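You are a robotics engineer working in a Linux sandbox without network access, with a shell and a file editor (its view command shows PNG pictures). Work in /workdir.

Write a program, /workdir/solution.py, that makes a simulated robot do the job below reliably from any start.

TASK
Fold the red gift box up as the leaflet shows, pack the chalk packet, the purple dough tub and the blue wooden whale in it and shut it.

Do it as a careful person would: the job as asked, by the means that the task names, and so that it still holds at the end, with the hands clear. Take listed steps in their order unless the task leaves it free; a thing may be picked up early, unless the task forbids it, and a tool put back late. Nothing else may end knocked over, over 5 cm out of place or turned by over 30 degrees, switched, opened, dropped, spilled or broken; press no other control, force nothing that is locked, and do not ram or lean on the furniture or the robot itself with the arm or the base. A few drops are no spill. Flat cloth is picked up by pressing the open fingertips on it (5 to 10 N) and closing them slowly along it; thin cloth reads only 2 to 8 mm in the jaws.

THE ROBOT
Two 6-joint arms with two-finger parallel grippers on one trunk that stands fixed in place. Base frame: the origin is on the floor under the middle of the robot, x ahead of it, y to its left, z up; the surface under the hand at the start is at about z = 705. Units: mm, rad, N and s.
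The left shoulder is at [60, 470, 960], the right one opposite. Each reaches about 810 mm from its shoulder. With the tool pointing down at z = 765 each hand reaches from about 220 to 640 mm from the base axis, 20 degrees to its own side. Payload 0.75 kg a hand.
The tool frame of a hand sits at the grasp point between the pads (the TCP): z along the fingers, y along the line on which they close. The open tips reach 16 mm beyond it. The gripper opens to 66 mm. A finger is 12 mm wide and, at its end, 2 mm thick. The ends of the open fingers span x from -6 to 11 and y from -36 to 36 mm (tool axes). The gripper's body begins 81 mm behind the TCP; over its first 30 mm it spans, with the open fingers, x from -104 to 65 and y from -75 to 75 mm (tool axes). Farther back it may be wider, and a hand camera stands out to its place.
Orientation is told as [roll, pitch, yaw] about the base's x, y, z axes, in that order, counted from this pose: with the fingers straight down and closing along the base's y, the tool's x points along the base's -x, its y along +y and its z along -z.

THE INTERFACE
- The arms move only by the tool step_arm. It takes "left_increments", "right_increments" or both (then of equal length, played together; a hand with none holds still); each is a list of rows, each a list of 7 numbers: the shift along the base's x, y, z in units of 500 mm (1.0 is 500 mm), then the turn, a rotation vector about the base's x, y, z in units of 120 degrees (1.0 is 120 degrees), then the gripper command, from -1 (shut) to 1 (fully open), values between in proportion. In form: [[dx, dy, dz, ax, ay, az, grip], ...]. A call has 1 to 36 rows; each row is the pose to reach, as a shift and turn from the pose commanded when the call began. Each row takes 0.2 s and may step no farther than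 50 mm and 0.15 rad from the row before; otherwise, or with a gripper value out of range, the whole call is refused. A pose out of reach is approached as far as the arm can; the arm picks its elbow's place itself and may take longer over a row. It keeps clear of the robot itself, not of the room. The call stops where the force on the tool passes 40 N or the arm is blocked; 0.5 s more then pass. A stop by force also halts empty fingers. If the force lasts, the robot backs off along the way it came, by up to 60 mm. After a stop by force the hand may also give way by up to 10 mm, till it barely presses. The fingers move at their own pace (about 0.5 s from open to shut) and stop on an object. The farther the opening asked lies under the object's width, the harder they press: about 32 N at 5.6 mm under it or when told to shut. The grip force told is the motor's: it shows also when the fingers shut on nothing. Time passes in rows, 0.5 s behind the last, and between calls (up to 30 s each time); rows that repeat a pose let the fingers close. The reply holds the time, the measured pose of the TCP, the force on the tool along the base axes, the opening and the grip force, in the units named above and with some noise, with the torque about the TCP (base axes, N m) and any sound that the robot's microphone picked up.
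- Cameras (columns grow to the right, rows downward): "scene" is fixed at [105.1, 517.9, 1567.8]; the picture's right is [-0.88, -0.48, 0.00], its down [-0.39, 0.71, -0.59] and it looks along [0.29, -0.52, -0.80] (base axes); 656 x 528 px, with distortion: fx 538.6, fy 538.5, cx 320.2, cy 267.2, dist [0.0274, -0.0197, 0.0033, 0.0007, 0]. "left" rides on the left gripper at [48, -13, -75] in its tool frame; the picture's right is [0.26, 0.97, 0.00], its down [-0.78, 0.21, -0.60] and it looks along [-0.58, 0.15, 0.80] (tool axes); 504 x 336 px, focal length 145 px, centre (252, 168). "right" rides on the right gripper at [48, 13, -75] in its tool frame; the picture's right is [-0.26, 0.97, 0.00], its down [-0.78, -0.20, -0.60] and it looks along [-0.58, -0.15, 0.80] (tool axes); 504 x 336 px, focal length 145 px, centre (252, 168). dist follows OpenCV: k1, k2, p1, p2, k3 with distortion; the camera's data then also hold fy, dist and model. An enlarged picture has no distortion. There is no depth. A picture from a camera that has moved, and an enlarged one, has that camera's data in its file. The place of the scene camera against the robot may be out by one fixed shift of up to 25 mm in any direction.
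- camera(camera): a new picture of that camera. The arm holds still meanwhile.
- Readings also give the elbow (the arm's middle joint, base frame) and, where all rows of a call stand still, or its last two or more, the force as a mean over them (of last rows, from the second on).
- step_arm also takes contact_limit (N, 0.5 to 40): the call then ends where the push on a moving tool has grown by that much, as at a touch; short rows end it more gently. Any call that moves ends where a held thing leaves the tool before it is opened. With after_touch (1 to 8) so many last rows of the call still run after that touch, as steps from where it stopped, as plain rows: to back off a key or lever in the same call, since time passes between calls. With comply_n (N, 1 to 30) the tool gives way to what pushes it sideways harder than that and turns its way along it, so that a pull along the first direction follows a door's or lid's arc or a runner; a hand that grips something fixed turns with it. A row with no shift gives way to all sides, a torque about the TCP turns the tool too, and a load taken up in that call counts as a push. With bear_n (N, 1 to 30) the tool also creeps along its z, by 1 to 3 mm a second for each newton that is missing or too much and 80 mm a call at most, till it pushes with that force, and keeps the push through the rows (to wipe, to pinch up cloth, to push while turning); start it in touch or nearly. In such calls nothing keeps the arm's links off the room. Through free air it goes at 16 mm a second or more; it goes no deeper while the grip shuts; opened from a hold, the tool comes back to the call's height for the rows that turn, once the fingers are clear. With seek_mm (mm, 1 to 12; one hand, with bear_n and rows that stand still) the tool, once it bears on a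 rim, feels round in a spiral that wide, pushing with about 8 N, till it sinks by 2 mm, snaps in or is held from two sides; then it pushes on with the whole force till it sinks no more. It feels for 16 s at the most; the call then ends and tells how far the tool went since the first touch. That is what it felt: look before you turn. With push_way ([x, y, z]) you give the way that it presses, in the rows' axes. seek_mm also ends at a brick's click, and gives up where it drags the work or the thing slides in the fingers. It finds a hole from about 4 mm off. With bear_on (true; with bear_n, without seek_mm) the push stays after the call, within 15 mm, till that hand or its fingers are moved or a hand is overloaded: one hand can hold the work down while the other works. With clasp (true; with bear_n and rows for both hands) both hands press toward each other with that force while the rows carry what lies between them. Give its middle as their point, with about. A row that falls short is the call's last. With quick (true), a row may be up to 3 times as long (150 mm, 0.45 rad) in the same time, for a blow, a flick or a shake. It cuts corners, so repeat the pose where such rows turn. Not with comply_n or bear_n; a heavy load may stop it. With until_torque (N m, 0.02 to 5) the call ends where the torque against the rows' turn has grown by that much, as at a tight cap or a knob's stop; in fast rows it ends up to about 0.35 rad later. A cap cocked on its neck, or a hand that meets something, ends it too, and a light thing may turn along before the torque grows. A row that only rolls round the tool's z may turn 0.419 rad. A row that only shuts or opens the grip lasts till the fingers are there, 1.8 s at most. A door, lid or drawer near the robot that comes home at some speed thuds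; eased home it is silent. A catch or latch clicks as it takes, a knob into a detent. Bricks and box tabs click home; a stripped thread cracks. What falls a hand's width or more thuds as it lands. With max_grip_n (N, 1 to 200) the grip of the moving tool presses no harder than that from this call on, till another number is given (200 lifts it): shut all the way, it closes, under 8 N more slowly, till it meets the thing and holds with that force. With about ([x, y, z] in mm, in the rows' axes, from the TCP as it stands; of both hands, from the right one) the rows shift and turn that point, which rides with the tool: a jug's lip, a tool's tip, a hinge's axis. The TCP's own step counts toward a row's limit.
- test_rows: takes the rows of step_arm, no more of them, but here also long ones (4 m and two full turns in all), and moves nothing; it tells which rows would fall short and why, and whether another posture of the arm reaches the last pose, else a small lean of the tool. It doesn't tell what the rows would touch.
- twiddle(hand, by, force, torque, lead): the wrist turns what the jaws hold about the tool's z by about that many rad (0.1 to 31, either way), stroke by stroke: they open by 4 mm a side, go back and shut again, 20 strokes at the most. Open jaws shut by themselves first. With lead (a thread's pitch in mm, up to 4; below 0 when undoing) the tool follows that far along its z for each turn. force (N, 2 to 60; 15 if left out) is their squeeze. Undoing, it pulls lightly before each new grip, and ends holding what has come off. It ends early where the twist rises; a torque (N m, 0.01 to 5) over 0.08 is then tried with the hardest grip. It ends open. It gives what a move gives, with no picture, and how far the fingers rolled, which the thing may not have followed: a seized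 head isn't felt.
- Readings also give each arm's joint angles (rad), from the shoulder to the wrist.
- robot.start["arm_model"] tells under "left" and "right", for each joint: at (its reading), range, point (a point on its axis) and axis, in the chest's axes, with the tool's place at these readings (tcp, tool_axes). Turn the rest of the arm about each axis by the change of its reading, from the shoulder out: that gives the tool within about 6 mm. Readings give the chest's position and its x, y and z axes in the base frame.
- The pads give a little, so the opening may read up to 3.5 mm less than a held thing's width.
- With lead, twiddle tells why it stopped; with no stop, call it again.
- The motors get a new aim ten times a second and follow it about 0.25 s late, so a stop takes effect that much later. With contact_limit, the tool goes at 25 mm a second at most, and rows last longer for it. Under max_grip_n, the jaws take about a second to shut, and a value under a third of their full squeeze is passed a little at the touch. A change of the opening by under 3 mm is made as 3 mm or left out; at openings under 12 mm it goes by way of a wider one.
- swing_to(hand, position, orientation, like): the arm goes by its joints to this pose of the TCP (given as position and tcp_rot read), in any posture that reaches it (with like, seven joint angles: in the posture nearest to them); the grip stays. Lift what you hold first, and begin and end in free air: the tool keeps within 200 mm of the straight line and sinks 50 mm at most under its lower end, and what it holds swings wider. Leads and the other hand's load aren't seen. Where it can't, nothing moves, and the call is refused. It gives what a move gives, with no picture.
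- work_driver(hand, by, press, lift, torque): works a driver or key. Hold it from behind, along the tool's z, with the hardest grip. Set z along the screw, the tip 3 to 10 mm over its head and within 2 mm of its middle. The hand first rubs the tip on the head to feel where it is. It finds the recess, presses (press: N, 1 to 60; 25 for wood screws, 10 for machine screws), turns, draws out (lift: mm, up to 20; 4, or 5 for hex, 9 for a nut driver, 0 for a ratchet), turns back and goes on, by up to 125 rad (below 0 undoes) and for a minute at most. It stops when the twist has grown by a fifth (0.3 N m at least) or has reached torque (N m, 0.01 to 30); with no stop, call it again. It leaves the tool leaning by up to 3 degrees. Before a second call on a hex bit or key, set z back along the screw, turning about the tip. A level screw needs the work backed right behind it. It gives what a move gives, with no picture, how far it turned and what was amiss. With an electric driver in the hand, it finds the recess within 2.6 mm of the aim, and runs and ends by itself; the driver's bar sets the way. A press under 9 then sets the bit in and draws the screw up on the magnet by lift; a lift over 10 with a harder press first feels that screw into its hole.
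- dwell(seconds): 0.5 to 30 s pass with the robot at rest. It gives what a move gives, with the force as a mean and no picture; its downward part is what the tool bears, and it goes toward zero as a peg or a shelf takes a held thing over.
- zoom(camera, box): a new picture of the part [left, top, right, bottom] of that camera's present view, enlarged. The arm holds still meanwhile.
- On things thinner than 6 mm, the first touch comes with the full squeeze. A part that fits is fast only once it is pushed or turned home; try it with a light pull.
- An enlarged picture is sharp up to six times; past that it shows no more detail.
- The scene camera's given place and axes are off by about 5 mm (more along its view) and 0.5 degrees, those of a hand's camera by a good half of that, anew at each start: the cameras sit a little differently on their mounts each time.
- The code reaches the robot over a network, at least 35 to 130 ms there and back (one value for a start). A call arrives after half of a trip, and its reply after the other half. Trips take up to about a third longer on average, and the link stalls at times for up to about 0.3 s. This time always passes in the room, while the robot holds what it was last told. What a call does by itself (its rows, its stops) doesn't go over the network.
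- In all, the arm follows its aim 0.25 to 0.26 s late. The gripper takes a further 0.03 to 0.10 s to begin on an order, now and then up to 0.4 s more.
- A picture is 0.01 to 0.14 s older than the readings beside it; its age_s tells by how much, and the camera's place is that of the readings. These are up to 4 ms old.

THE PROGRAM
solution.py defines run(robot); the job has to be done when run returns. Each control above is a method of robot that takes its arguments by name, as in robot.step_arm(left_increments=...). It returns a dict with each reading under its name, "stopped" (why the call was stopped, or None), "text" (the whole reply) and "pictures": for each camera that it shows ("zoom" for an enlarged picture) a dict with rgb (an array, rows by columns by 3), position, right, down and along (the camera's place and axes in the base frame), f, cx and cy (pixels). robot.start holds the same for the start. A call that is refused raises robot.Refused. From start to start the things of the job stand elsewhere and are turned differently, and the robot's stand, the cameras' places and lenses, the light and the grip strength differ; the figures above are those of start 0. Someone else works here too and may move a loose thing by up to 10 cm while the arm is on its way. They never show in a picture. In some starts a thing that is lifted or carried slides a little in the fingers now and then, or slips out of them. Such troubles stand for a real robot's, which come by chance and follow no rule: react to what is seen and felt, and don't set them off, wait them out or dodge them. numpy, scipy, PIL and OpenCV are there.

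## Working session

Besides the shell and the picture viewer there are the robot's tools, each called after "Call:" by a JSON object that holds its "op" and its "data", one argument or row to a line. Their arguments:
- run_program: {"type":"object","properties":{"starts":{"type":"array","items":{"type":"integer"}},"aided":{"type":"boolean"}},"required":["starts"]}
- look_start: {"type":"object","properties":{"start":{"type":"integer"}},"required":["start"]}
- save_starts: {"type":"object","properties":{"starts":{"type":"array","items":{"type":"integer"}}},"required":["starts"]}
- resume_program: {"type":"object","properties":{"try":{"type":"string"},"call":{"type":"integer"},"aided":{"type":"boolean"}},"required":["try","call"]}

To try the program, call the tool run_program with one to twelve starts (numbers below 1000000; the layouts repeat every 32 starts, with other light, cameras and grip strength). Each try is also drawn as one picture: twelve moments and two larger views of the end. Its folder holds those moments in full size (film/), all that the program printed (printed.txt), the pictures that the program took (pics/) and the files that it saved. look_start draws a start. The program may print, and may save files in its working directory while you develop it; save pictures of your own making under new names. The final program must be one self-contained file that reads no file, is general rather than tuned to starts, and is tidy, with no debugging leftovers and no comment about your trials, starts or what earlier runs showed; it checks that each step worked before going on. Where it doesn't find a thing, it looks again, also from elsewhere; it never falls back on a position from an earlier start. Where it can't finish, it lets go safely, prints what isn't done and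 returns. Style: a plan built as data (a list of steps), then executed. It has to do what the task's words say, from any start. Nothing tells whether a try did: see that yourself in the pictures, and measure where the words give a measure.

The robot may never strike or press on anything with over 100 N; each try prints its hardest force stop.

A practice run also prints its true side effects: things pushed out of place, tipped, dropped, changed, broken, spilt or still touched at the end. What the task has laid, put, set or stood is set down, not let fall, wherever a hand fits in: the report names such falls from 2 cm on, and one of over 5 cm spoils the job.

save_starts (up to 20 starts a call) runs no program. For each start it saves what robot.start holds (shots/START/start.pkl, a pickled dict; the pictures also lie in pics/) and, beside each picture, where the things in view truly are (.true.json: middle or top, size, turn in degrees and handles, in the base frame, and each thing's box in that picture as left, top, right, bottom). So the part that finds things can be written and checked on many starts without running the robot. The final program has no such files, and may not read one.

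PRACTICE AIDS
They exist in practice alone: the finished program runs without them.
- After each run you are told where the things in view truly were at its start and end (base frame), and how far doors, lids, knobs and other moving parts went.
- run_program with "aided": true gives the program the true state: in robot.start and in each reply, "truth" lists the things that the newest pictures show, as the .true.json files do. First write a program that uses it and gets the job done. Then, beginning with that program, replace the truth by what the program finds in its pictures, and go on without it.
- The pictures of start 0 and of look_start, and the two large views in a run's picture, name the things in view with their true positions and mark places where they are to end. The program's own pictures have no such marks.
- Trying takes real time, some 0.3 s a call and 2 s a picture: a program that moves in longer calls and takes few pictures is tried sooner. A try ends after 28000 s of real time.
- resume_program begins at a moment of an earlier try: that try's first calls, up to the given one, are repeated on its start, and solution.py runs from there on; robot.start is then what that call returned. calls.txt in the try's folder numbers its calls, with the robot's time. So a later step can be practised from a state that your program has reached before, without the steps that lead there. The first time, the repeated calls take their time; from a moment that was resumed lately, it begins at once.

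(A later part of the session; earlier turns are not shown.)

```bash
cd /workdir && cat src/a_base.py src/b_arm.py src/c_box.py
```

```text
import math
import re
from functools import partial
from itertools import product, takewhile

import numpy as np
import cv2
from scipy.ndimage import binary_opening, distance_transform_edt, grey_erosion, map_coordinates, maximum_filter1d
from scipy.optimize import least_squares
from scipy.spatial.transform import Rotation

X, Y, Z = np.eye(3)
DOWN = np.diag([-1.0, 1.0, -1.0])   # tool axes with the fingers straight down
TIP = 16.0                          # fingertips beyond the TCP
OPEN = 66.0                         # widest jaw
TABLE = 705.0                       # height of the table top


class Failed(Exception):
    """A step could not be done."""


# ---------------------------------------------------------------- geometry

def unit(v):
    v = np.asarray(v, float)
    return v / np.linalg.norm(v)


def rot(axis, angle):
    x, y, z = axis
    k = np.array([[0, -z, y], [z, 0, -x], [-y, x, 0]])
    return np.eye(3) + math.sin(angle) * k + (1 - math.cos(angle)) * k @ k


def turn(axis, degrees):
    return rot(axis, math.radians(degrees))


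def exp_rot(v):
    angle = np.linalg.norm(v)
    return np.eye(3) if angle < 1e-12 else rot(np.asarray(v) / angle, angle)


def log_rot(r):
    return Rotation.from_matrix(r).as_rotvec()


def sind(a):
    return np.sin(np.radians(a))


def cosd(a):
    return np.cos(np.radians(a))


def heading(v):
    return math.degrees(math.atan2(v[1], v[0]))


def toward(degrees):
    return np.array([cosd(degrees), sind(degrees), 0.0])


def wrap(degrees):
    return (degrees + 180) % 360 - 180


def tool(yaw, lean_to=0.0, lean=0.0):
    """Tool axes: turned by yaw, with the wrist leaning toward the heading lean_to."""
    return turn((-sind(lean_to), cosd(lean_to), 0), lean) @ turn(Z, yaw) @ DOWN


def leaned(pose, pivot, change):
    """The pose turned about a point."""
    return (pivot + change @ (pose[0] - pivot), change @ pose[1], *pose[2:])


def shifted(pose, by):
    return (pose[0] + by, *pose[1:])


def raised(pose, by):
    return shifted(pose, by * Z)


def jaws(pose, gap):
    return (*pose[:2], gap)


def fingertips(pose):
    return pose[0] + TIP * pose[1][:, 2]


def between_rows(rows, count):
    """The rows with evenly spaced ones between them."""
    return np.vstack([np.linspace(a, b, count, endpoint=False) for a, b in zip(rows, rows[1:])] + [rows[-1:]])


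def project(cam, points):
    d = np.asarray(points, float) - cam['position']
    depth = np.maximum(d @ cam['along'], 1.0)
    x, y = d @ cam['right'] / depth, d @ cam['down'] / depth
    if 'dist' in cam:
        k1, k2, p1, p2, k3 = cam['dist']
        r2 = np.minimum(x * x + y * y, 2)
        g = 1 + k1 * r2 + k2 * r2 ** 2 + k3 * r2 ** 3
        x, y = (x * g + 2 * p1 * x * y + p2 * (r2 + 2 * x * x),
                y * g + p1 * (r2 + 2 * y * y) + 2 * p2 * x * y)
    return np.stack([cam['cx'] + cam['f'] * x, cam['cy'] + cam.get('fy', cam['f']) * y], -1)


# ---------------------------------------------------------------- the arms

class Arm:
    """Kinematics and friction of one arm. Its angles are: swivel, shoulder, elbow, roll, pitch, roll."""

    # Lag of each joint behind its aim (rad): constant, per load, per side, per side and load.
    FRICTION = np.array([[0, 0, 4, 0], [0, 0, 8, 5], [0, 0, 6, 5], [0, 0, 3, 0], [0, 0, 4, 0], [0, 0, 5, 0]]) / 1000
    FRICTION_SPREAD = np.array([2, 12, 3, 4]) / 1000
    STIFFNESS = np.array([350, 350, 400, 140, 140, 100])     # N m per rad

    def __init__(self, start, name):
        model = start['arm_model'][name]
        shoulder, elbow, wrist = (np.array(model['point'][j]) for j in (1, 3, 5))
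        self.shoulder = shoulder + np.round(start['chest position'], -1)
        self.upper, self.fore = np.linalg.norm(elbow - shoulder), np.linalg.norm(wrist - elbow)
        self.hand = np.linalg.norm(model['tcp'] - wrist)
        self.crank = model['at'][3] - math.acos(unit(elbow - shoulder) @ unit(wrist - elbow))
        self.sense = np.sign(model['axis'][0][2])
        self.limits = np.delete(model['range'], 2, 0) + np.array([0, 1, -1, 0, 0, 0])[:, None] * self.crank
        self.offsets = np.zeros(6)      # true joint angles less the read ones
        self.mount = np.zeros(6)        # shift and turn of the hand camera on its mount
        self.side = np.zeros(6)         # the way each joint last slid, -1 to 1
        self.friction = self.FRICTION.copy()
        self.lags = []

    def chain(self, q):
        """TCP, tool axes, and a point and the axis of every joint."""
        r, p, points, axes = np.eye(3), self.shoulder, [], []
        for axis, angle, length in zip((Z, Y, Y, Z, Y, Z), q, (0, self.upper, self.fore, 0, self.hand, 0)):
            points.append(p)
            axes.append(r @ axis)
            r = r @ rot(axis, angle)
            p = p + length * r[:, 2]
        return p, r, np.array(points), np.array(axes)

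    def forward(self, q):
        return self.chain(q)[:2]

    def inverse(self, p, r, near=None):
        d = p - self.hand * r[:, 2] - self.shoulder
        bend = math.acos(np.clip((d @ d - self.upper ** 2 - self.fore ** 2) / (2 * self.upper * self.fore), -1, 1))
        tilt = math.atan2(math.hypot(d[0], d[1]), d[2]) - math.atan2(self.fore * math.sin(bend),
                                                                     self.upper + self.fore * math.cos(bend))
        swivel = math.atan2(d[1], d[0])
        m = (rot(Z, swivel) @ rot(Y, tilt + bend)).T @ r
        q = np.array([swivel, tilt, bend, math.atan2(m[1, 2], m[0, 2]), math.acos(np.clip(m[2, 2], -1, 1)),
                      math.atan2(m[2, 1], -m[2, 0])])
        if near is not None:
            q += 2 * np.pi * np.round((near - q) / (2 * np.pi))
        return q

    def margins(self, p, r):
        """How far (rad) paths, which run along the last axis, keep from the joint limits and from singular postures."""
        d = p - self.hand * r[..., 2] - self.shoulder
        out = np.hypot(d[..., 0], d[..., 1])
        stretch = (np.sum(d * d, -1) - self.upper ** 2 - self.fore ** 2) / (2 * self.upper * self.fore)
        bend = np.arccos(np.clip(stretch, -1, 1))
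        tilt = np.arctan2(out, d[..., 2]) - np.arctan2(self.fore * np.sin(bend), self.upper + self.fore * np.cos(bend))
        swivel = np.arctan2(d[..., 1], d[..., 0])
        angles = np.stack([swivel, tilt + bend], -1)
        m = Rotation.from_euler('ZY', angles.reshape(-1, 2)).inv().as_matrix().reshape(r.shape) @ r
        q = np.stack([swivel, tilt, bend, np.unwrap(np.arctan2(m[..., 1, 2], m[..., 0, 2])),
                      np.arccos(np.clip(m[..., 2, 2], -1, 1)), np.unwrap(np.arctan2(m[..., 2, 1], -m[..., 2, 0]))], -1)
        q -= self.offsets
        return np.min([(q - self.limits[:, 0]).min(-1), (self.limits[:, 1] - q).min(-1), 2 * (q[..., 4] - 0.1),
                       q[..., 2] - 0.2 - np.maximum(stretch - 1, 0), (out - 130) / 300], 0).min(-1)

    def margin(self, poses):
        return float(self.margins(np.array([pose[0] for pose in poses]), np.array([pose[1] for pose in poses])))

    def pulled_in(self, pose):
        """The pose, moved level toward the shoulder if the arm would have to stretch for it."""
        d = pose[0] - self.hand * pose[1][:, 2] - self.shoulder
        excess = math.hypot(d[0], d[1]) - math.sqrt(max(0, (self.upper + self.fore - 12) ** 2 - d[2] ** 2))
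        return shifted(pose, -max(0, excess) * toward(heading(d)))

    def robot_angles(self, q):
        s = self.sense
        return [float(v) for v in (s * q[0], q[1] - self.crank, 0, q[2] + self.crank, s * q[3], q[4], s * q[5])]

    def friction_terms(self, q, side):
        p, r, points, axes = self.chain(q)
        masses = [((points[1] + points[2]) / 2, 1), ((points[2] + points[4]) / 2, 3),
                  (p - 120 * r[:, 2] - 10 * r[:, 0], 5)]
        load = 0.0012 * sum(np.sum(axes * np.cross(c - points, -Z), 1) * (np.arange(6) <= last) for c, last in masses)
        return np.stack([np.ones(6), load, side, side * np.abs(load)], 1)

    def lag(self, q, side):
        return np.sum(self.friction_terms(q, side) * self.friction, 1)

    def give(self, q, force):
        """How far the joints give when the fingertips exert this force."""
        p, r, points, axes = self.chain(q)
        return np.cross(axes, p + TIP * r[:, 2] - points) @ force / 1000 / self.STIFFNESS

    def learn(self, q, side, lag, slid):
        """Refit the friction to the lags seen after free moves, the latest counting most."""
        self.lags = self.lags[-59:] + [(self.friction_terms(q, side), lag, slid)]
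        terms, lags, used = (np.array(v) for v in zip(*self.lags))
        weights = used * 0.93 ** np.arange(len(lags))[::-1, None] / 0.0015 ** 2
        for j in range(6):
            f, w = terms[:, j], weights[:, j]
            self.friction[j] = self.FRICTION[j] + np.linalg.solve(
                f.T @ (f * w[:, None]) + np.diag(self.FRICTION_SPREAD ** -2),
                f.T @ (w * (lags[:, j] - f @ self.FRICTION[j])))

    def camera(self, picture, offsets=None, mount=None, angles=None):
        """The picture with its camera where it truly was, or where it is at other joint angles."""
        offsets = self.offsets if offsets is None else offsets
        mount = self.mount if mount is None else mount
        p, r = self.forward(picture['angles'])
        true_p, true_r = self.forward((picture['angles'] if angles is None else angles) + offsets)
        m = true_r @ exp_rot(mount[3:]) @ r.T
        return dict(picture, position=true_p + true_r @ (r.T @ (picture['position'] - p) + mount[:3]),
                    **{k: m @ picture[k] for k in ('right', 'down', 'along')})


class Hand:
    """Moves one hand through poses (TCP, tool axes, jaw gap) given as they truly are."""

    def __init__(self, session, name):
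        self.session, self.name = session, name
        self.arm = Arm(session.last, name)
        self.aim = self.read()          # the pose that the robot has been told
        self.exact = False              # whether that is known rather than reckoned
        self.goal = (*self.read(), self.gap)
        self.lens = dict(session.last['pictures'][name], angles=self.angles())

    def reading(self, key):
        return self.session.last[f'{self.name}_{key}']

    @property
    def gap(self):
        return self.reading('finger_gap')

    @property
    def squeeze(self):
        return self.reading('gripper_force')

    def read(self):
        return np.array(self.reading('position')), Rotation.from_euler('xyz', self.reading('tcp_rot')).as_matrix() @ DOWN

    def angles(self):
        near = np.delete(self.reading('joint angles'), 2) * [self.arm.sense, 1, 1, self.arm.sense, 1, self.arm.sense]
        return self.arm.inverse(*self.read(), near)

    def pose(self):
        return self.arm.forward(self.angles() + self.arm.offsets)

    def picture(self, of=None):
        """A picture from this hand, enlarged round some points if they are given."""
        self.session.call('dwell', seconds=0.5)
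        if of is None:
            shot = self.session.call('camera', camera=self.name)['pictures'][self.name]
        else:
            size = np.array(self.lens['rgb'].shape[1::-1])
            pixels = np.clip(project(self.arm.camera(self.lens, angles=self.angles()), of), 0, size)
            half = size * np.clip((np.ptp(pixels, axis=0) / size).max(), 1 / 6, 0.98) / 2
            middle = np.clip((pixels.min(0) + pixels.max(0)) / 2, half, size - half)
            frame = np.r_[middle - half, middle + half].round().astype(int).tolist()
            shot = self.session.call('zoom', camera=self.name, box=frame)['pictures']['zoom']
        return dict(shot, angles=self.angles(), gap=self.gap, red=redness(shot['rgb']), dark=dark_parts(shot['rgb']))

    def view(self, of=None):
        return self.arm.camera(self.picture(of))

    def swing(self, pose):
        """Go by the joints through free air. This also makes the aim known exactly."""
        q = self.arm.inverse(*pose[:2]) - self.arm.offsets
        before = self.angles()
        self.aim, self.exact = self.arm.forward(q), True
        self.session.call('swing_to', hand=self.name, position=self.aim[0].tolist(), like=self.arm.robot_angles(q),
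                          orientation=Rotation.from_matrix(self.aim[1] @ DOWN).as_euler('xyz').tolist())
        self.arm.side = np.clip(self.arm.side + (self.angles() - before) / 0.001, -1, 1)
        self.goal = (*self.pose(), self.goal[2])

    def path(self, waypoints, step=30.0, swivel=0.09):
        """Poses along straight lines through the waypoints; None keeps that part of the pose."""
        (p, r, g), poses = self.goal, []
        for waypoint in waypoints:
            p2, r2, g2 = (old if new is None else new for old, new in zip((p, r, g), (*waypoint, None, None)))
            v = log_rot(r2 @ r.T)
            n = max(1, math.ceil(np.linalg.norm(p2 - p) / step), math.ceil(np.linalg.norm(v) / swivel))
            poses += [(p + (p2 - p) * t, exp_rot(v * t) @ r, g + (g2 - g) * t) for t in np.arange(1, n + 1) / n]
            p, r, g = np.asarray(p2, float), r2, g2
        return poses

    def rows(self, poses, pushes):
        """For each pose, joint aims that lead it by the joints' lag and give, in steps that the robot takes."""
        arm, rows = self.arm, []
        q, side, told = self.angles() + arm.offsets, arm.side, arm.inverse(*self.aim, self.angles())
        for index, (pose, push) in enumerate(zip(poses, pushes)):
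            new = arm.inverse(*pose[:2], q)
            side = np.clip(side + (new - q) / 0.001, -1, 1)
            aim = new - arm.offsets + arm.lag(new, side) + arm.give(new, -push * Z)
            (p, r), (p2, r2) = arm.forward(told), arm.forward(aim)
            n = math.ceil(max(1, np.linalg.norm(p2 - p) / 45, np.linalg.norm(log_rot(r2 @ r.T)) / 0.135,
                              np.abs(aim - told).max() / 0.2))
            rows += [dict(index=index, goal=pose, angles=told + (aim - told) * k / n, side=side,
                          slid=np.abs(new - q) > 0.004) for k in range(1, n + 1)]
            q, told = new, aim
        return rows

    def increment(self, row):
        (p0, r0), (p, r) = self.aim, self.arm.forward(row['angles'])
        return [*((p - p0) / 500).tolist(), *(log_rot(r @ r0.T) / math.radians(120)).tolist(),
                float(np.clip(2 * row['goal'][2] / OPEN - 1, -1, 1))]

    def arrive(self, row):
        self.aim, self.goal, self.arm.side = self.arm.forward(row['angles']), row['goal'], row['side']

    def halt(self, before, gap, why):
        """Take note of where a stop has left the hand."""
        self.arm.side = np.clip(self.arm.side + (self.angles() - before) / 0.001, -1, 1)
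        self.goal, self.exact = (*self.pose(), gap), False
        self.aim = self.arm.forward(self.angles() + self.arm.lag(self.angles(), self.arm.side) * ('measured one' not in why))

    def play(self, poses, push=0.0, free=False, carrying=False, **options):
        """Run through the poses, pressing down with push (N). Returns why the robot stopped early, or None."""
        pushes = np.broadcast_to(push, len(poses))
        rows = self.rows(poses, pushes)
        while rows:
            increments = list(takewhile(lambda v: np.linalg.norm(v[3:6]) < 1, map(self.increment, rows[:36])))
            last, before = rows[len(increments) - 1], self.angles()
            stopped = self.session.call('step_arm', **{f'{self.name}_increments': increments}, **options)['stopped']
            if stopped:
                at = re.search(r'row (\d+)', stopped)
                last = rows[min(int(at[1]), len(increments)) - 1] if at else last
                self.halt(before, last['goal'][2], stopped)
                if carrying or 'left the tool' not in stopped:
                    return stopped
                rest = last['index'] + 1        # card that slides out of the jaws is no reason to stop
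                return self.play(poses[rest:], pushes[rest:], **options)
            self.arrive(last)
            rows = rows[len(increments):]
            self.exact &= 'bear_n' not in options
            if free and self.exact:
                self.arm.learn(self.angles(), last['side'], last['angles'] - self.angles(), last['slid'])
        return None

    def move(self, *waypoints, step=30.0, swivel=0.09, **options):
        return self.play(self.path(waypoints, step, swivel), **options)

    def fly(self, *waypoints, within=None):
        """Move through free air, easing in; with a tolerance, trim what error is left."""
        poses = [self.goal] + self.path(waypoints)
        (p, r, _), (p2, r2, g) = poses[-2:]
        v = log_rot(r2 @ r.T)
        stopped = self.play(poses[1:-1] + [(p + (p2 - p) * t, exp_rot(v * t) @ r, g) for t in (0.6, 0.85, 1)], free=True)
        for _ in range(2):
            if stopped or within is None or np.linalg.norm(self.pose()[0] - p2) < within:
                break
            self.aim = self.arm.forward(self.angles() + self.arm.lag(self.angles(), self.arm.side))
            self.exact = False
            stopped = self.play([self.goal] * 2)
        return stopped

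    def touch(self, depth, force=5):
        """Sink slowly by up to depth. True if the hand met something."""
        return self.move((self.goal[0] - depth * Z,), step=0.7, contact_limit=force) is not None


def play_together(tracks, **options):
    """Run both hands through their poses, which lie close together, in step. Returns why they stopped early, or None."""
    session = next(iter(tracks)).session
    rows = {hand: hand.rows(poses, np.zeros(len(poses))) for hand, poses in tracks.items()}
    count = max(map(len, rows.values()))
    for first in range(0, count, 36):
        part = {hand: (own + own[-1:] * count)[first:min(count, first + 36)] for hand, own in rows.items()}
        before = {hand: hand.angles() for hand in tracks}
        stopped = session.call('step_arm', **{f'{hand.name}_increments': [hand.increment(row) for row in own]
                                              for hand, own in part.items()}, **options)['stopped']
        for hand, own in part.items():
            hand.halt(before[hand], own[-1]['goal'][2], stopped) if stopped else hand.arrive(own[-1])
        if stopped:
            return stopped
    return None


class Session:
    """The robot with its latest readings."""

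    def __init__(self, robot):
        self.robot, self.last, self.clicks = robot, robot.start, 0

    def call(self, name, **arguments):
        try:
            reply = getattr(self.robot, name)(**arguments)
        except self.robot.Refused as why:
            raise Failed(f'the robot refused a move ({why})') from why
        if 'left_position' in reply:
            self.last = reply
        self.clicks += sum(line.count('click') for line in reply['text'].splitlines() if line.startswith('heard'))
        return reply


# ---------------------------------------------------------------- the box

CARD = 3.0      # thickness


def box_panels():
    """name: (parent, a point of its crease, direction away from the crease, outline), on the flat blank.

    The origin is the middle of the floor and y points toward the lid."""
    def both(half):
        return half + [(-x, y) for x, y in half[::-1]]

    panels = {
        'floor': (None, (0, 0), (1, 0), both([(91.5, -76.6), (91.5, 76.6)])),
        'front wall': ('floor', (0, -76.6), (0, -1), both([(93.5, -127.7), (93.5, -76.6)])),
        'wall top': ('front wall', (0, -127.7), (0, -1), both([(89, -134.5), (89, -127.7)])),
        'inner wall': ('wall top', (0, -134.5), (0, -1),
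                       both([(33, -185), (35, -188), (65, -188), (67, -185), (86, -185), (89, -134.5)])),
        'back wall': ('floor', (0, 76.6), (0, 1), both([(93.5, 76.6), (93.5, 127.6)])),
        'lid': ('back wall', (0, 127.6), (0, 1), both([(87.2, 127.6), (87.2, 270.7)])),
        'lid flap': ('lid', (0, 270.7), (0, 1), both([(82, 270.7), (70.5, 314)])),
    }
    for side, s in (('right', 1), ('left', -1)):
        def placed(outline, t=1):
            return [(s * x, t * y) for x, y in outline][::s * t]

        panels[f'{side} side'] = ('floor', (91.5 * s, 0), (s, 0),
                                  placed([(91.5, -73.2), (143, -73.2), (143, 73.2), (91.5, 73.2)]))
        for end, t in (('front', -1), ('back', 1)):
            panels[f'{side} {end} ear'] = (f'{side} side', (118 * s, 73.2 * t), (0, t),
                                           placed([(95, 73.2), (141, 73.2), (141, 113.5), (131, 133), (95, 133)], t))
        panels[f'{side} lid wing'] = ('lid', (87.2 * s, 212), (s, 0),
                                      placed([(87.2, 135), (100, 142), (112, 153), (130, 182), (130, 248), (87.2, 264)]))
    return {name: (parent, np.array([*at, CARD / 2]), np.array([*out, 0.0]), np.array(outline, float))
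            for name, (parent, at, out, outline) in panels.items()}


PANELS = box_panels()
HULLS = {name: cv2.convexHull(panel[3].astype('f4'))[:, 0].astype(float) for name, panel in PANELS.items()}


def offspring(name):
    """A panel and all that hang on it."""
    return [name] + [n for child, panel in PANELS.items() if panel[0] == name for n in offspring(child)]


def panel_length(name):
    _, at, out, outline = PANELS[name]
    return np.sort((outline - at[:2]) @ out[:2])[-1 - 4 * (name == 'inner wall')]


class Box:
    """Where the box stands and how far each crease is bent (degrees)."""

    def __init__(self, origin, axes, bends=None):
        self.origin, self.axes = np.array(origin, float), axes
        self.bends = dict.fromkeys(PANELS, 0.0) | (bends or {})

    def frames(self):
        """For each panel, the turn and shift that take it from the flat blank to the room."""
        frames = {None: (self.axes, self.origin)}
        for name, (parent, at, out, _) in PANELS.items():
            r, t = frames[parent]
            bend = turn((out[1], -out[0], 0), self.bends[name])
            frames[name] = (r @ bend, t + r @ (at - bend @ at))
        return frames

    @property
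    def yaw(self):
        return heading(self.axes[:, 0])

    def placed(self, x, y, yaw):
        return Box((x, y, TABLE), turn(Z, yaw), self.bends)

    def bent(self, bends):
        return Box(self.origin, self.axes, self.bends | bends)

    def corners(self, names=PANELS):
        """The corners of each of these panels."""
        frames = self.frames()
        return [np.c_[HULLS[name], np.full(len(HULLS[name]), CARD / 2)] @ frames[name][0].T + frames[name][1]
                for name in names]

    @property
    def top(self):
        return np.vstack(self.corners())[:, 2].max()

    def distance(self, points, but=()):
        """How far the points are from the nearest card, but for some panels."""
        nearest, frames = np.inf, self.frames()
        for name in PANELS.keys() - but:
            (r, t), hull = frames[name], HULLS[name]
            flat = (points - t) @ r
            beside = np.linalg.norm(flat[..., :2] - np.clip(flat[..., :2], hull.min(0), hull.max(0)), axis=-1)
            nearest = np.minimum(nearest, np.hypot(beside, flat[..., 2] - CARD / 2))
        return nearest

    def at(self, x, y, z=0.0):
        return self.origin + self.axes @ (x, y, z)

    def local(self, points):
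        return (points - self.origin) @ self.axes

    def holds(self, point):
        return (np.abs(self.local(point)[:2]) < (90, 75)).all()

    def section(self, name, flip=1, along=0.0):
        """The plane across a crease whose parent panel lies flat."""
        _, at, out, _ = PANELS[name]
        return Section(self.at(*at[:2]) + along * self.axes @ np.cross(Z, out), self.axes @ out, self.axes[:, 2], flip)


class Section:
    """A plane across a crease: e points outward from the crease, h up from the table.

    The jaws close in this plane; roll lifts the outer finger above the inner one."""

    def __init__(self, origin, out, up, flip):
        self.origin, self.out, self.up, self.flip = origin, out, up, flip

    def point(self, e, h):
        return self.origin + e * self.out + h * self.up

    def pose(self, e, h, roll, gap, finger=-1):
        """The pose with the tip of the inner finger (-1), the outer one (1) or their middle (0) at (e, h)."""
        across = self.out * cosd(roll) + self.up * sind(roll)
        z = self.out * sind(roll) - self.up * cosd(roll)
        y = across * self.flip
        return self.point(e, h) - finger * across * gap / 2 - TIP * z, np.stack([np.cross(y, z), y, z], 1), gap

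    def local(self, p):
        return np.array([(p - self.origin) @ self.out, (p - self.origin) @ self.up])
```

```bash
cd /workdir && cat src/d_see.py src/f_fold.py src/g_eyes.py
```

```text
# ---------------------------------------------------------------- seeing the fingers and the box

def profiles(image, centres, normals, reach):
    """The image sampled every quarter pixel along a short line through each centre."""
    steps = np.arange(-reach, reach + 0.01, 0.25)
    q = centres[:, None] + normals[:, None] * steps[:, None] - 0.5
    return steps, map_coordinates(image, [q[..., 1], q[..., 0]], order=1, cval=np.nan)


def step_place(values, first, width):
    """Where, in samples from first, a profile makes its step within the given width."""
    part = np.take_along_axis(values, np.clip(first[:, None] + np.arange(width + 1), 0, values.shape[1] - 1), 1)
    share = (part[:, -1:] - part) / (part[:, -1:] - part[:, :1] + 1e-6)
    return np.clip(share, -0.2, 1.2).sum(1) - 0.5


def image_normals(cam, points, tangents, outward):
    p = project(cam, points)
    t = project(cam, points + tangents) - p
    n = np.c_[t[:, 1], -t[:, 0]] / (np.linalg.norm(t, axis=1)[:, None] + 1e-9)
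    return p, n * np.sign(np.sum(n * (project(cam, points + outward) - p), 1))[:, None]


# Outline edges of an open finger (tool axes, y from its pad): from, to, outward, points.
FINGER_EDGES = [((-4.1, 0.7, 8), (-19.9, 4.9, -37), (-1, 0, 0), 14),
                ((8.7, 3.8, 13), (14.4, 14.9, -14), (0, 1, 0), 14),
                ((0, 0, 15.9), (5, 0, 15.9), (0, 0, 1), 5)]


def find_mount(arm, pictures):
    """How the hand camera sits on its mount, from where it sees its own open fingers in all these pictures."""
    spread = np.r_[2.5, 2.5, 2.5, np.radians([0.25] * 3)]
    grey = np.mean([picture['rgb'].max(2) for picture in pictures], 0) + 10
    tcp, r = arm.forward(pictures[0]['angles'])
    edges = [(np.linspace(a, b, n) + Y * pictures[0]['gap'] / 2, np.tile(unit(np.subtract(b, a)), (n, 1)),
              np.tile(out, (n, 1))) for a, b, out, n in FINGER_EDGES]
    points, tangents, outward = (np.vstack([v * (1, s, 1) for v in part for s in (1, -1)]) @ r.T for part in zip(*edges))
    points, x = points + tcp, np.zeros(6)

    def camera(x):
        return arm.camera(pictures[0], np.zeros(6), x * spread)

    for reach in (12, 8, 6, 4, 3, 3):
        p, n = image_normals(camera(x), points, tangents, outward)
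        steps, v = profiles(grey, p, n, reach + 1)
        rise = np.nan_to_num(np.log(v[:, 8:] / v[:, :-8]))
        k = rise.argmax(1)
        found = p + n * np.clip(np.nan_to_num(steps[k] + (step_place(v, k - 3, 14) - 3) / 4), -reach, reach)[:, None]
        n = n * (rise.max(1) > 0.15)[:, None]
        x = least_squares(lambda x: np.r_[np.sum((project(camera(x), points) - found) * n, 1), 0.4 * x], x,
                          loss='cauchy', f_scale=max(0.4, reach / 6), max_nfev=8).x
    return x * spread


def outline_samples():
    """For each panel: points along its outline, their tangents and outward normals, and whether the card is cut there."""
    samples = {}
    for name, (_, _, _, outline) in PANELS.items():
        rows = []
        for a, b in zip(outline, np.roll(outline, -1, 0)):
            length, t = np.linalg.norm(b - a), unit(b - a)
            if length > 20:
                rows += [[*(a + s * t), 0, *t, 0, t[1], -t[0], 0] for s in np.linspace(3, length - 3, int(length / 4))]
        points, tangents, normals = np.array(rows).reshape(-1, 3, 3).transpose(1, 0, 2)
        creases = [(at, out) for other, (parent, at, out, _) in PANELS.items() if name in (other, parent) and parent]
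        cut = np.min([np.abs((points - at) @ out) for at, out in creases], 0) > 1
        samples[name] = points, tangents, normals, cut
    return samples


SAMPLES = outline_samples()


def first_card(frames, eye, points):
    """How far along each ray from the eye the card is first met (1 is at the point), or infinity."""
    nearest = np.full(len(points), np.inf)
    for name, hull in HULLS.items():
        r, t = frames[name]
        start, ray = (eye - t) @ r, (points - eye) @ r
        far = (CARD / 2 - start[2]) / (ray[:, 2] + 1e-9)
        offset = (start[:2] + far[:, None] * ray[:, :2])[:, None] - hull
        edge = np.roll(hull, -1, 0) - hull
        inside = (edge[:, 0] * offset[..., 1] - edge[:, 1] * offset[..., 0] >= 0).all(1)
        nearest = np.where(inside & (far > 0), np.minimum(nearest, far), nearest)
    return nearest


def visible_edges(box, cam, names=PANELS):
    """Edges of the box that show: its outline against the surroundings, and brown cut edges in front of red card.

    Gives their places, panels, pixels and outward normals there, and which of them are such brown bands."""
    frames, eye, parts = box.frames(), cam['position'], []
    for name in names:
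        (flat, tangents, normals, cut), (r, t) = SAMPLES[name], frames[name]
        view = (eye - t) @ r - flat
        facing = np.sum(view * normals, 1) / np.linalg.norm(view, axis=1)
        upper = ((facing > 0) != (view[:, 2] > CARD / 2))[:, None]
        parts.append(((flat + CARD * upper * Z) @ r.T + t, (flat + CARD / 2 * Z) @ r.T + t, tangents @ r.T,
                      (normals + (2 * upper - 1) * Z) @ r.T, cut * facing, np.full(len(flat), name)))
    points, middles, tangents, outward, showing, panel = (np.concatenate(v) for v in zip(*parts))
    aside = np.cross(points - eye, tangents)
    aside *= (np.sign(np.sum(aside * outward, 1)) / (np.linalg.norm(aside, axis=1) + 1e-9))[:, None]
    depth = (points - eye) @ cam['along']
    pixel = aside * (depth / cam['f'])[:, None]
    near, far = (first_card(frames, eye, points + k * pixel) for k in (1, 4))
    band = (showing > 0.5) & np.isfinite(near + far) & (first_card(frames, eye, middles) > 0.985)
    points = points + (middles - points) * np.select([band, showing > 0], [1, 2])[:, None]      # red ends where a cut edge begins
    p, n = image_normals(cam, points, tangents, aside)
    keep = (depth > 25) & (p > 4).all(1) & (p < np.array(cam['rgb'].shape[1::-1]) - 4).all(1)
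    keep &= band | np.isinf(near) & np.isinf(far)
    keep[keep] = ~cam['dark'][p[keep, 1].astype(int), p[keep, 0].astype(int)]
    return points[keep], panel[keep], p[keep], n[keep], band[keep]


def redness(rgb):
    r, g, b = (rgb[..., c].astype('f4') for c in range(3))
    return (r - np.maximum(g, b)) / (r + g + 12)


def dark_parts(rgb):
    """The larger dark and colourless patches of a picture, such as the fingers."""
    dark = (rgb.max(2) < 0.5 * np.percentile(rgb.max(2), 90)) & (redness(rgb) < 0.15)
    return binary_opening(dark, np.ones((9, 9)))


def card_edges(cam, p, n, band, reach):
    """Along each normal, how far off red card gives way to something lighter, or a band crosses it; else nan."""
    steps, green = profiles(cam['rgb'][..., 1].astype('f4') + 6, p, n, min(40, math.ceil(reach.max())) + 5)
    red = profiles(cam['red'], p, n, steps[-1])[1]
    inner = np.fmax(red[:, :-40], red[:, 12:-28])
    rise = np.log(green[:, 24:-16] / green[:, 16:-24]) * (inner > 0.22) * (red[:, 30:-10] < 0.5 * inner)
    flank = np.fmin(red[:, 5:-35], red[:, 35:-5])
    dip = 2.5 * (flank - (red[:, 16:-24] + red[:, 20:-20] + red[:, 24:-16]) / 3) * (flank > 0.18)
    off = steps[20:-20] / reach[:, None]
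    strength = np.nan_to_num(np.where(band[:, None], dip, rise)) * (np.abs(off) <= 1)
    k = (strength * (1 - 0.4 * off ** 2)).argmax(1)
    place = np.where(band, steps[k + 20], steps[k + 14] + step_place(green, k + 14, 12) / 4)
    return np.where(strength[np.arange(len(k)), k] > 0.2, place, np.nan)


def fit_box(box, cam, pose_spread, bend_spread):
    """The box that best matches the picture, given how far its pose (mm, degrees) and bends may be off.

    Also gives the covariance of all these, and the share of the edges that was found."""
    loose, spread = list(bend_spread), np.r_[pose_spread, list(bend_spread.values())]
    x, doubt = np.zeros(len(spread)), np.eye(len(spread))

    def state():
        v = x * spread
        return Box(box.origin + v[:3], exp_rot(np.radians(v[3:6])) @ box.axes,
                   box.bends | {name: box.bends[name] + d for name, d in zip(loose, v[6:])})

    for slack in (1, 1, 0.7, 0.5, 0.3, 0.15, 0.08, 0.04, 0.02, 0.02):
        now = state()
        frames, (points, panel, p, n, band) = now.frames(), visible_edges(now, cam)
        if len(p) < 20:
            return box, doubt, 0.0
        pull = np.stack([np.sum((project(cam, points + 0.1 * axis) - p) * n, 1) * 10 for axis in (X, Y, Z)], 1)
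        columns = [pull, np.radians(np.cross(points - now.origin, pull))]
        for name in loose:
            (r, t), (_, at, out, _) = frames[name], PANELS[name]
            columns.append(np.radians(np.cross(points - r @ at - t, pull) @ r @ np.cross(out, Z))
                           * np.isin(panel, offspring(name)))
        slope = np.column_stack(columns) * spread
        reach = 2 + 2.5 * np.sqrt(np.sum((slope @ doubt) * slope, 1) + slack ** 2 * np.sum(slope ** 2, 1))
        off = card_edges(cam, p, n, band, reach)
        seen, change = np.isfinite(off), np.zeros(len(x))
        slope, off, scale = slope[seen], off[seen], np.clip(reach[seen], 0, 40) / 4 + band[seen] / 2
        for _ in range(4):
            weight = 0.25 / (scale ** 2 + (off - slope @ change) ** 2)
            doubt = np.linalg.inv(slope.T @ (slope * weight[:, None]) + np.eye(len(x)))
            change = doubt @ (slope.T @ (off * weight) - x)
        x += change
    near = np.maximum(2, 3 * np.linalg.norm(pull, axis=1))
    return state(), doubt * np.outer(spread, spread), np.mean(np.isfinite(card_edges(cam, p, n, band, near)))


def scan_bend(box, cam, name, spread):
    """The bend of one crease at which most edges of the card beyond it are found."""
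    def support(bend):
        _, _, p, n, band = visible_edges(box.bent({name: bend}), cam, offspring(name))
        off = card_edges(cam, p, n, band, np.full(len(p), 4.0)) if len(p) else np.zeros(0)
        return np.nansum(np.exp(-off ** 2 / 8)) - 0.3 * len(p) - ((bend - box.bends[name]) / spread) ** 2

    return max(np.arange(max(-20, box.bends[name] - 3 * spread), min(135, box.bends[name] + 3 * spread), 3), key=support)


def level_grid(centre, span, step):
    """Points on the level of centre, with rows along x and columns along y."""
    steps = np.arange(-round(span / step), round(span / step) + 1) * step
    return centre + steps[:, None, None] * X + steps[None, :, None] * Y


def top_view(cam, image, centre, span, step):
    """The picture laid out on a level grid; 0 where it shows nothing."""
    points = level_grid(centre, span, step)
    pixels = np.where(((points - cam['position']) @ cam['along'] > 20)[..., None], project(cam, points) - 0.5, -9)
    return cv2.remap(image.astype('f4'), pixels.astype('f4'), None, cv2.INTER_LINEAR)


def locate(cam, score, solids, centre, reach, yaws, step, rim=0.0, allowed=None):
    """Where, within reach of centre, a thing made of convex solids covers the most score, with little of it in a rim round it.

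    Gives its place, its yaw and the mean score under it."""
    eye, best = cam['position'], (-np.inf,)

    def shadows(yaw):
        points = [solid @ turn(Z, yaw).T + centre for solid in solids]
        return [(eye + (p - eye) * ((eye[2] - centre[2]) / (eye[2] - p[:, 2:])) - centre)[:, 1::-1] / step for p in points]

    outlines = [shadows(yaw) for yaw in yaws]
    half, rim = math.ceil(max(np.abs(np.vstack(o)).max() for o in outlines) + rim / step), round(rim / step)
    view, places = top_view(cam, score, centre, (half + round(reach / step)) * step, step), level_grid(centre, reach, step)
    barred = np.zeros(places.shape[:2], bool) if allowed is None else ~allowed(places)
    for yaw, polygons in zip(yaws, outlines):
        mask = np.zeros((2 * half + 1,) * 2, 'u1')
        for polygon in polygons:
            cv2.fillConvexPoly(mask, cv2.convexHull(((polygon + half) * 16).round().astype('i4')), 1, shift=4)
        sums = cv2.matchTemplate(view, mask.astype('f4'), cv2.TM_CCORR)
        if rim:
            ring = cv2.dilate(mask, cv2.getStructuringElement(cv2.MORPH_ELLIPSE, (2 * rim + 1,) * 2)) - mask
            sums -= cv2.matchTemplate(np.maximum(view, 0), ring.astype('f4'), cv2.TM_CCORR)
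        sums[barred] = -mask.size
        at = np.unravel_index(sums.argmax(), sums.shape)
        best = max(best, (sums[at], at, yaw, sums[at] / mask.sum()))
    return places[best[1]], *best[2:]


def locate_box(box, cam, reach, yaws):
    """The box moved to where the picture is red, and how much of it is red there. Dark parts of the picture don't count."""
    score = np.where(cam['red'] > 0.2, 1.0, -1.0 * ~cam['dark'])
    solids = [corners - TABLE * Z for corners in box.placed(0, 0, 0).corners()]
    place, yaw, _ = locate(cam, score, solids, box.origin, reach, yaws, 4)
    place, yaw, cover = locate(cam, score, solids, place, 20, yaw + np.arange(-4, 5), 2)
    return box.placed(*place[:2], yaw), cover


# ---------------------------------------------------------------- folding

TAPER = 0.093       # the pads lean apart behind their tips by this much per mm
SQUARE = -1.5       # roll at which one tip is on the card and the other just over the table
FULL_ROLL = 47.0


def set_after(peak):
    """The bend that a crease keeps once it has been bent this far."""
    return max(0.0, 0.6 * (peak - 17))


class Flap:
    """A panel seen along its crease. A narrow strip between two creases may come before it and takes half the bend."""

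    def __init__(self, length, strip=0.0):
        self.length, self.strip = length, strip

    def point(self, bend, share=1.0):
        """The point of its outer face at this share of its length."""
        along, normal = np.array([cosd(bend), sind(bend)]), np.array([sind(bend), -cosd(bend)])
        root = self.strip * np.array([cosd(bend / 2), sind(bend / 2)]) + (0, CARD / 2)
        return root + share * self.length * along + CARD / 2 * normal

    def jaw_gap(self, bend, roll, anchor):
        """The gap at which the outer finger meets it while the inner one stands at anchor."""
        across, up = np.array([cosd(roll), sind(roll)]), np.array([-sind(roll), cosd(roll)])
        edge, normal = self.point(bend) - (anchor, CARD), np.array([sind(bend), -cosd(bend)])
        return edge @ (across - TAPER * up) if bend < roll + 85 else (edge @ normal) / (across @ normal)

    def course(self, bend, most, inmost):
        """Where the inner finger stands, and the (bend, roll) by which the outer one lifts it as far as it can.

        A low flap's edge sticks on the pad and rises with the roll; a steep one slides and can be shut in the jaws."""
        e, h = self.point(bend)
        anchor = max(inmost, e - TAPER * h - OPEN + 4)
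        held_at = (self.point(bend) - (anchor, CARD)) @ (-sind(SQUARE), cosd(SQUARE))
        roll, course = SQUARE, [(bend, SQUARE)]
        while bend - roll < 42 and roll < (FULL_ROLL if held_at > 8 else 38) and bend < most:
            bend += 3
            edge = self.point(bend) - (anchor, CARD)
            roll = min(FULL_ROLL, heading(edge) - math.degrees(math.asin(held_at / np.linalg.norm(edge))))
            course.append((bend, roll))
        while bend - roll >= 42 and bend < most:
            bend = min(most, bend + 5)
            roll = min(roll + 3.5, FULL_ROLL, heading(self.point(bend, 0.75) - (anchor, CARD)))
            course.append((bend, roll))
        return anchor, course


def ear_poses(box, name, flip, most=140):
    """One finger stands inside the corner, where it backs the side, and the other sweeps the ear round against it."""
    side, _, out, _ = PANELS[name]
    inward, ahead = -box.axes @ PANELS[side][2], box.axes @ out
    anchor = np.array([17.0, -30.0])
    foot = box.at(PANELS[side][1][0], PANELS[name][1][1], CARD) + anchor[0] * inward + anchor[1] * ahead
    overhang = 50 * cosd(box.bends[side]) - 30 * sind(min(0, box.bends[name]))
    swings = np.arange(25, 70)
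    clear = anchor[0] - (OPEN + 4) * sind(swings) + 19 * cosd(swings) < -overhang - 8
    first = swings[np.argmax(clear)] if clear.any() else swings[-1]
    tips = [anchor + OPEN * np.array([-sind(first), cosd(first)])]
    for bend in np.linspace(0, most, 15):
        radius = 28 + 4 * bend / 140
        tips.append(radius * np.array([sind(bend), cosd(bend)]) + CARD / 2 * np.array([-cosd(bend), sind(bend)]))
    return [Section(foot, unit(u * inward + v * ahead), box.axes[:, 2], flip).pose(0, 0, 3.5, min(OPEN, math.hypot(u, v)))
            for u, v in tips - anchor]


def tuck_poses(box, name, flip, most=121):
    """One finger stands on the back wall, and the other draws the ear in toward it."""
    side, _, out, _ = PANELS[name]
    inward, ahead = -box.axes @ PANELS[side][2], box.axes @ out
    anchor = np.array([72.0, 25.0])
    foot = box.at(PANELS[side][1][0], PANELS[name][1][1], CARD) + anchor[0] * inward + anchor[1] * ahead
    tips = [40 * np.array([sind(bend), cosd(bend)]) for bend in np.linspace(22, most, 14)]
    return [Section(foot, unit(u * inward + v * ahead), box.axes[:, 2], flip).pose(0, 0, 5, math.hypot(u, v))
            for u, v in tips - anchor]

# ---------------------------------------------------------------- looking

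def lookout(hand, point, yaws, distance, least_lean=0):
    """The most upright pose from which the hand camera sees a point past the fingers, with its rows along y turned by a yaw."""
    arm, lens = hand.arm, hand.lens
    tcp, axes = arm.forward(lens['angles'])
    eye = (lens['position'] - tcp + distance * unit(lens['along'] - 0.53 * lens['down'])) @ axes
    twist, home = 90 - heading(lens['right'] @ axes), heading(arm.shoulder - point)
    for lean in range(least_lean, 70, 5):
        poses = [(point - r @ eye, r) for r in (tool(yaw - twist, home, lean) for yaw in yaws)]
        best = max(poses, key=lambda pose: arm.margin([pose]))
        if arm.margin([best]) > 0.2:
            return best
    raise Failed('a place to look at is out of reach')


def calibration_poses(arm, point):
    """Poses of many kinds from which the hand sees a point on the table."""
    home, poses = heading(arm.shoulder - point), []
    for distance, yaw, lean_to, lean in [(260, 0, 0, 5), (160, 60, 60, 22), (140, 100, -40, 12), (130, 25, 180, 15),
                                         (130, -45, -70, 28), (120, -90, 120, 12), (110, -20, 20, 30)]:
        for more in range(0, 60, 5):
            r = tool(0, home, more) @ DOWN @ tool(home + 180 + yaw, home + lean_to, lean)
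            if arm.margin([(point - distance * r[:, 2], r)]) > 0.15 and -r[2, 2] * distance > 85:
                poses.append((point - distance * r[:, 2], r))
                break
    return poses


def calibrate(arm, pictures, box, trust):
    """Find the arm's joint offsets from pictures of the flat blank, whose place is known to trust (mm).

    Gives the blank and the number of pictures that agree."""
    spread = np.r_[np.radians([1.5, 1.5, 1.5, 2, 2.5, 2]), trust, trust, trust / 5]
    first = np.r_[np.zeros(6), box.origin[:2], box.yaw]
    arm.mount, x, views = find_mount(arm, pictures), first, {}

    def misfit(x):
        origin, axes, rows = np.r_[x[6:8], TABLE], turn(Z, x[8]), [(x - first) / spread]
        for angles, p, r, weight in views.values():
            true_p, true_r = arm.forward(angles + x[:6])
            rows.append(weight @ np.r_[origin + axes @ p - true_p, np.degrees(log_rot(axes @ r @ true_r.T))])
        return np.concatenate(rows)

    for index in [*range(len(pictures))] * 2:
        cam, guess = arm.camera(pictures[index], x[:6]), box.placed(*x[6:])
        if len(views) < 2:
            guess = locate_box(guess, cam, 80, guess.yaw + np.arange(-8, 9, 2))[0]
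        seen, doubt, share = fit_box(guess, cam, [12, 12, 12, 3, 3, 2], {})
        p, r = arm.forward(cam['angles'] + x[:6])
        views.pop(index, None)
        if share > 0.35:
            lever = np.eye(6)
            lever[:3, 3:] = np.radians(np.cross(np.eye(3), p - seen.origin)).T
            noise = lever @ doubt @ lever.T * 4 + np.diag([1.2, 1.2, 1.2, 0.3, 0.3, 0.3]) ** 2
            views[index] = cam['angles'], (p - seen.origin) @ seen.axes, seen.axes.T @ r, np.linalg.inv(np.linalg.cholesky(noise))
            x = least_squares(misfit, x, loss='soft_l1').x
    arm.offsets = x[:6]
    return box.placed(*x[6:]), int(np.sum(np.linalg.norm(misfit(x)[9:].reshape(-1, 6), axis=1) < 5))
```

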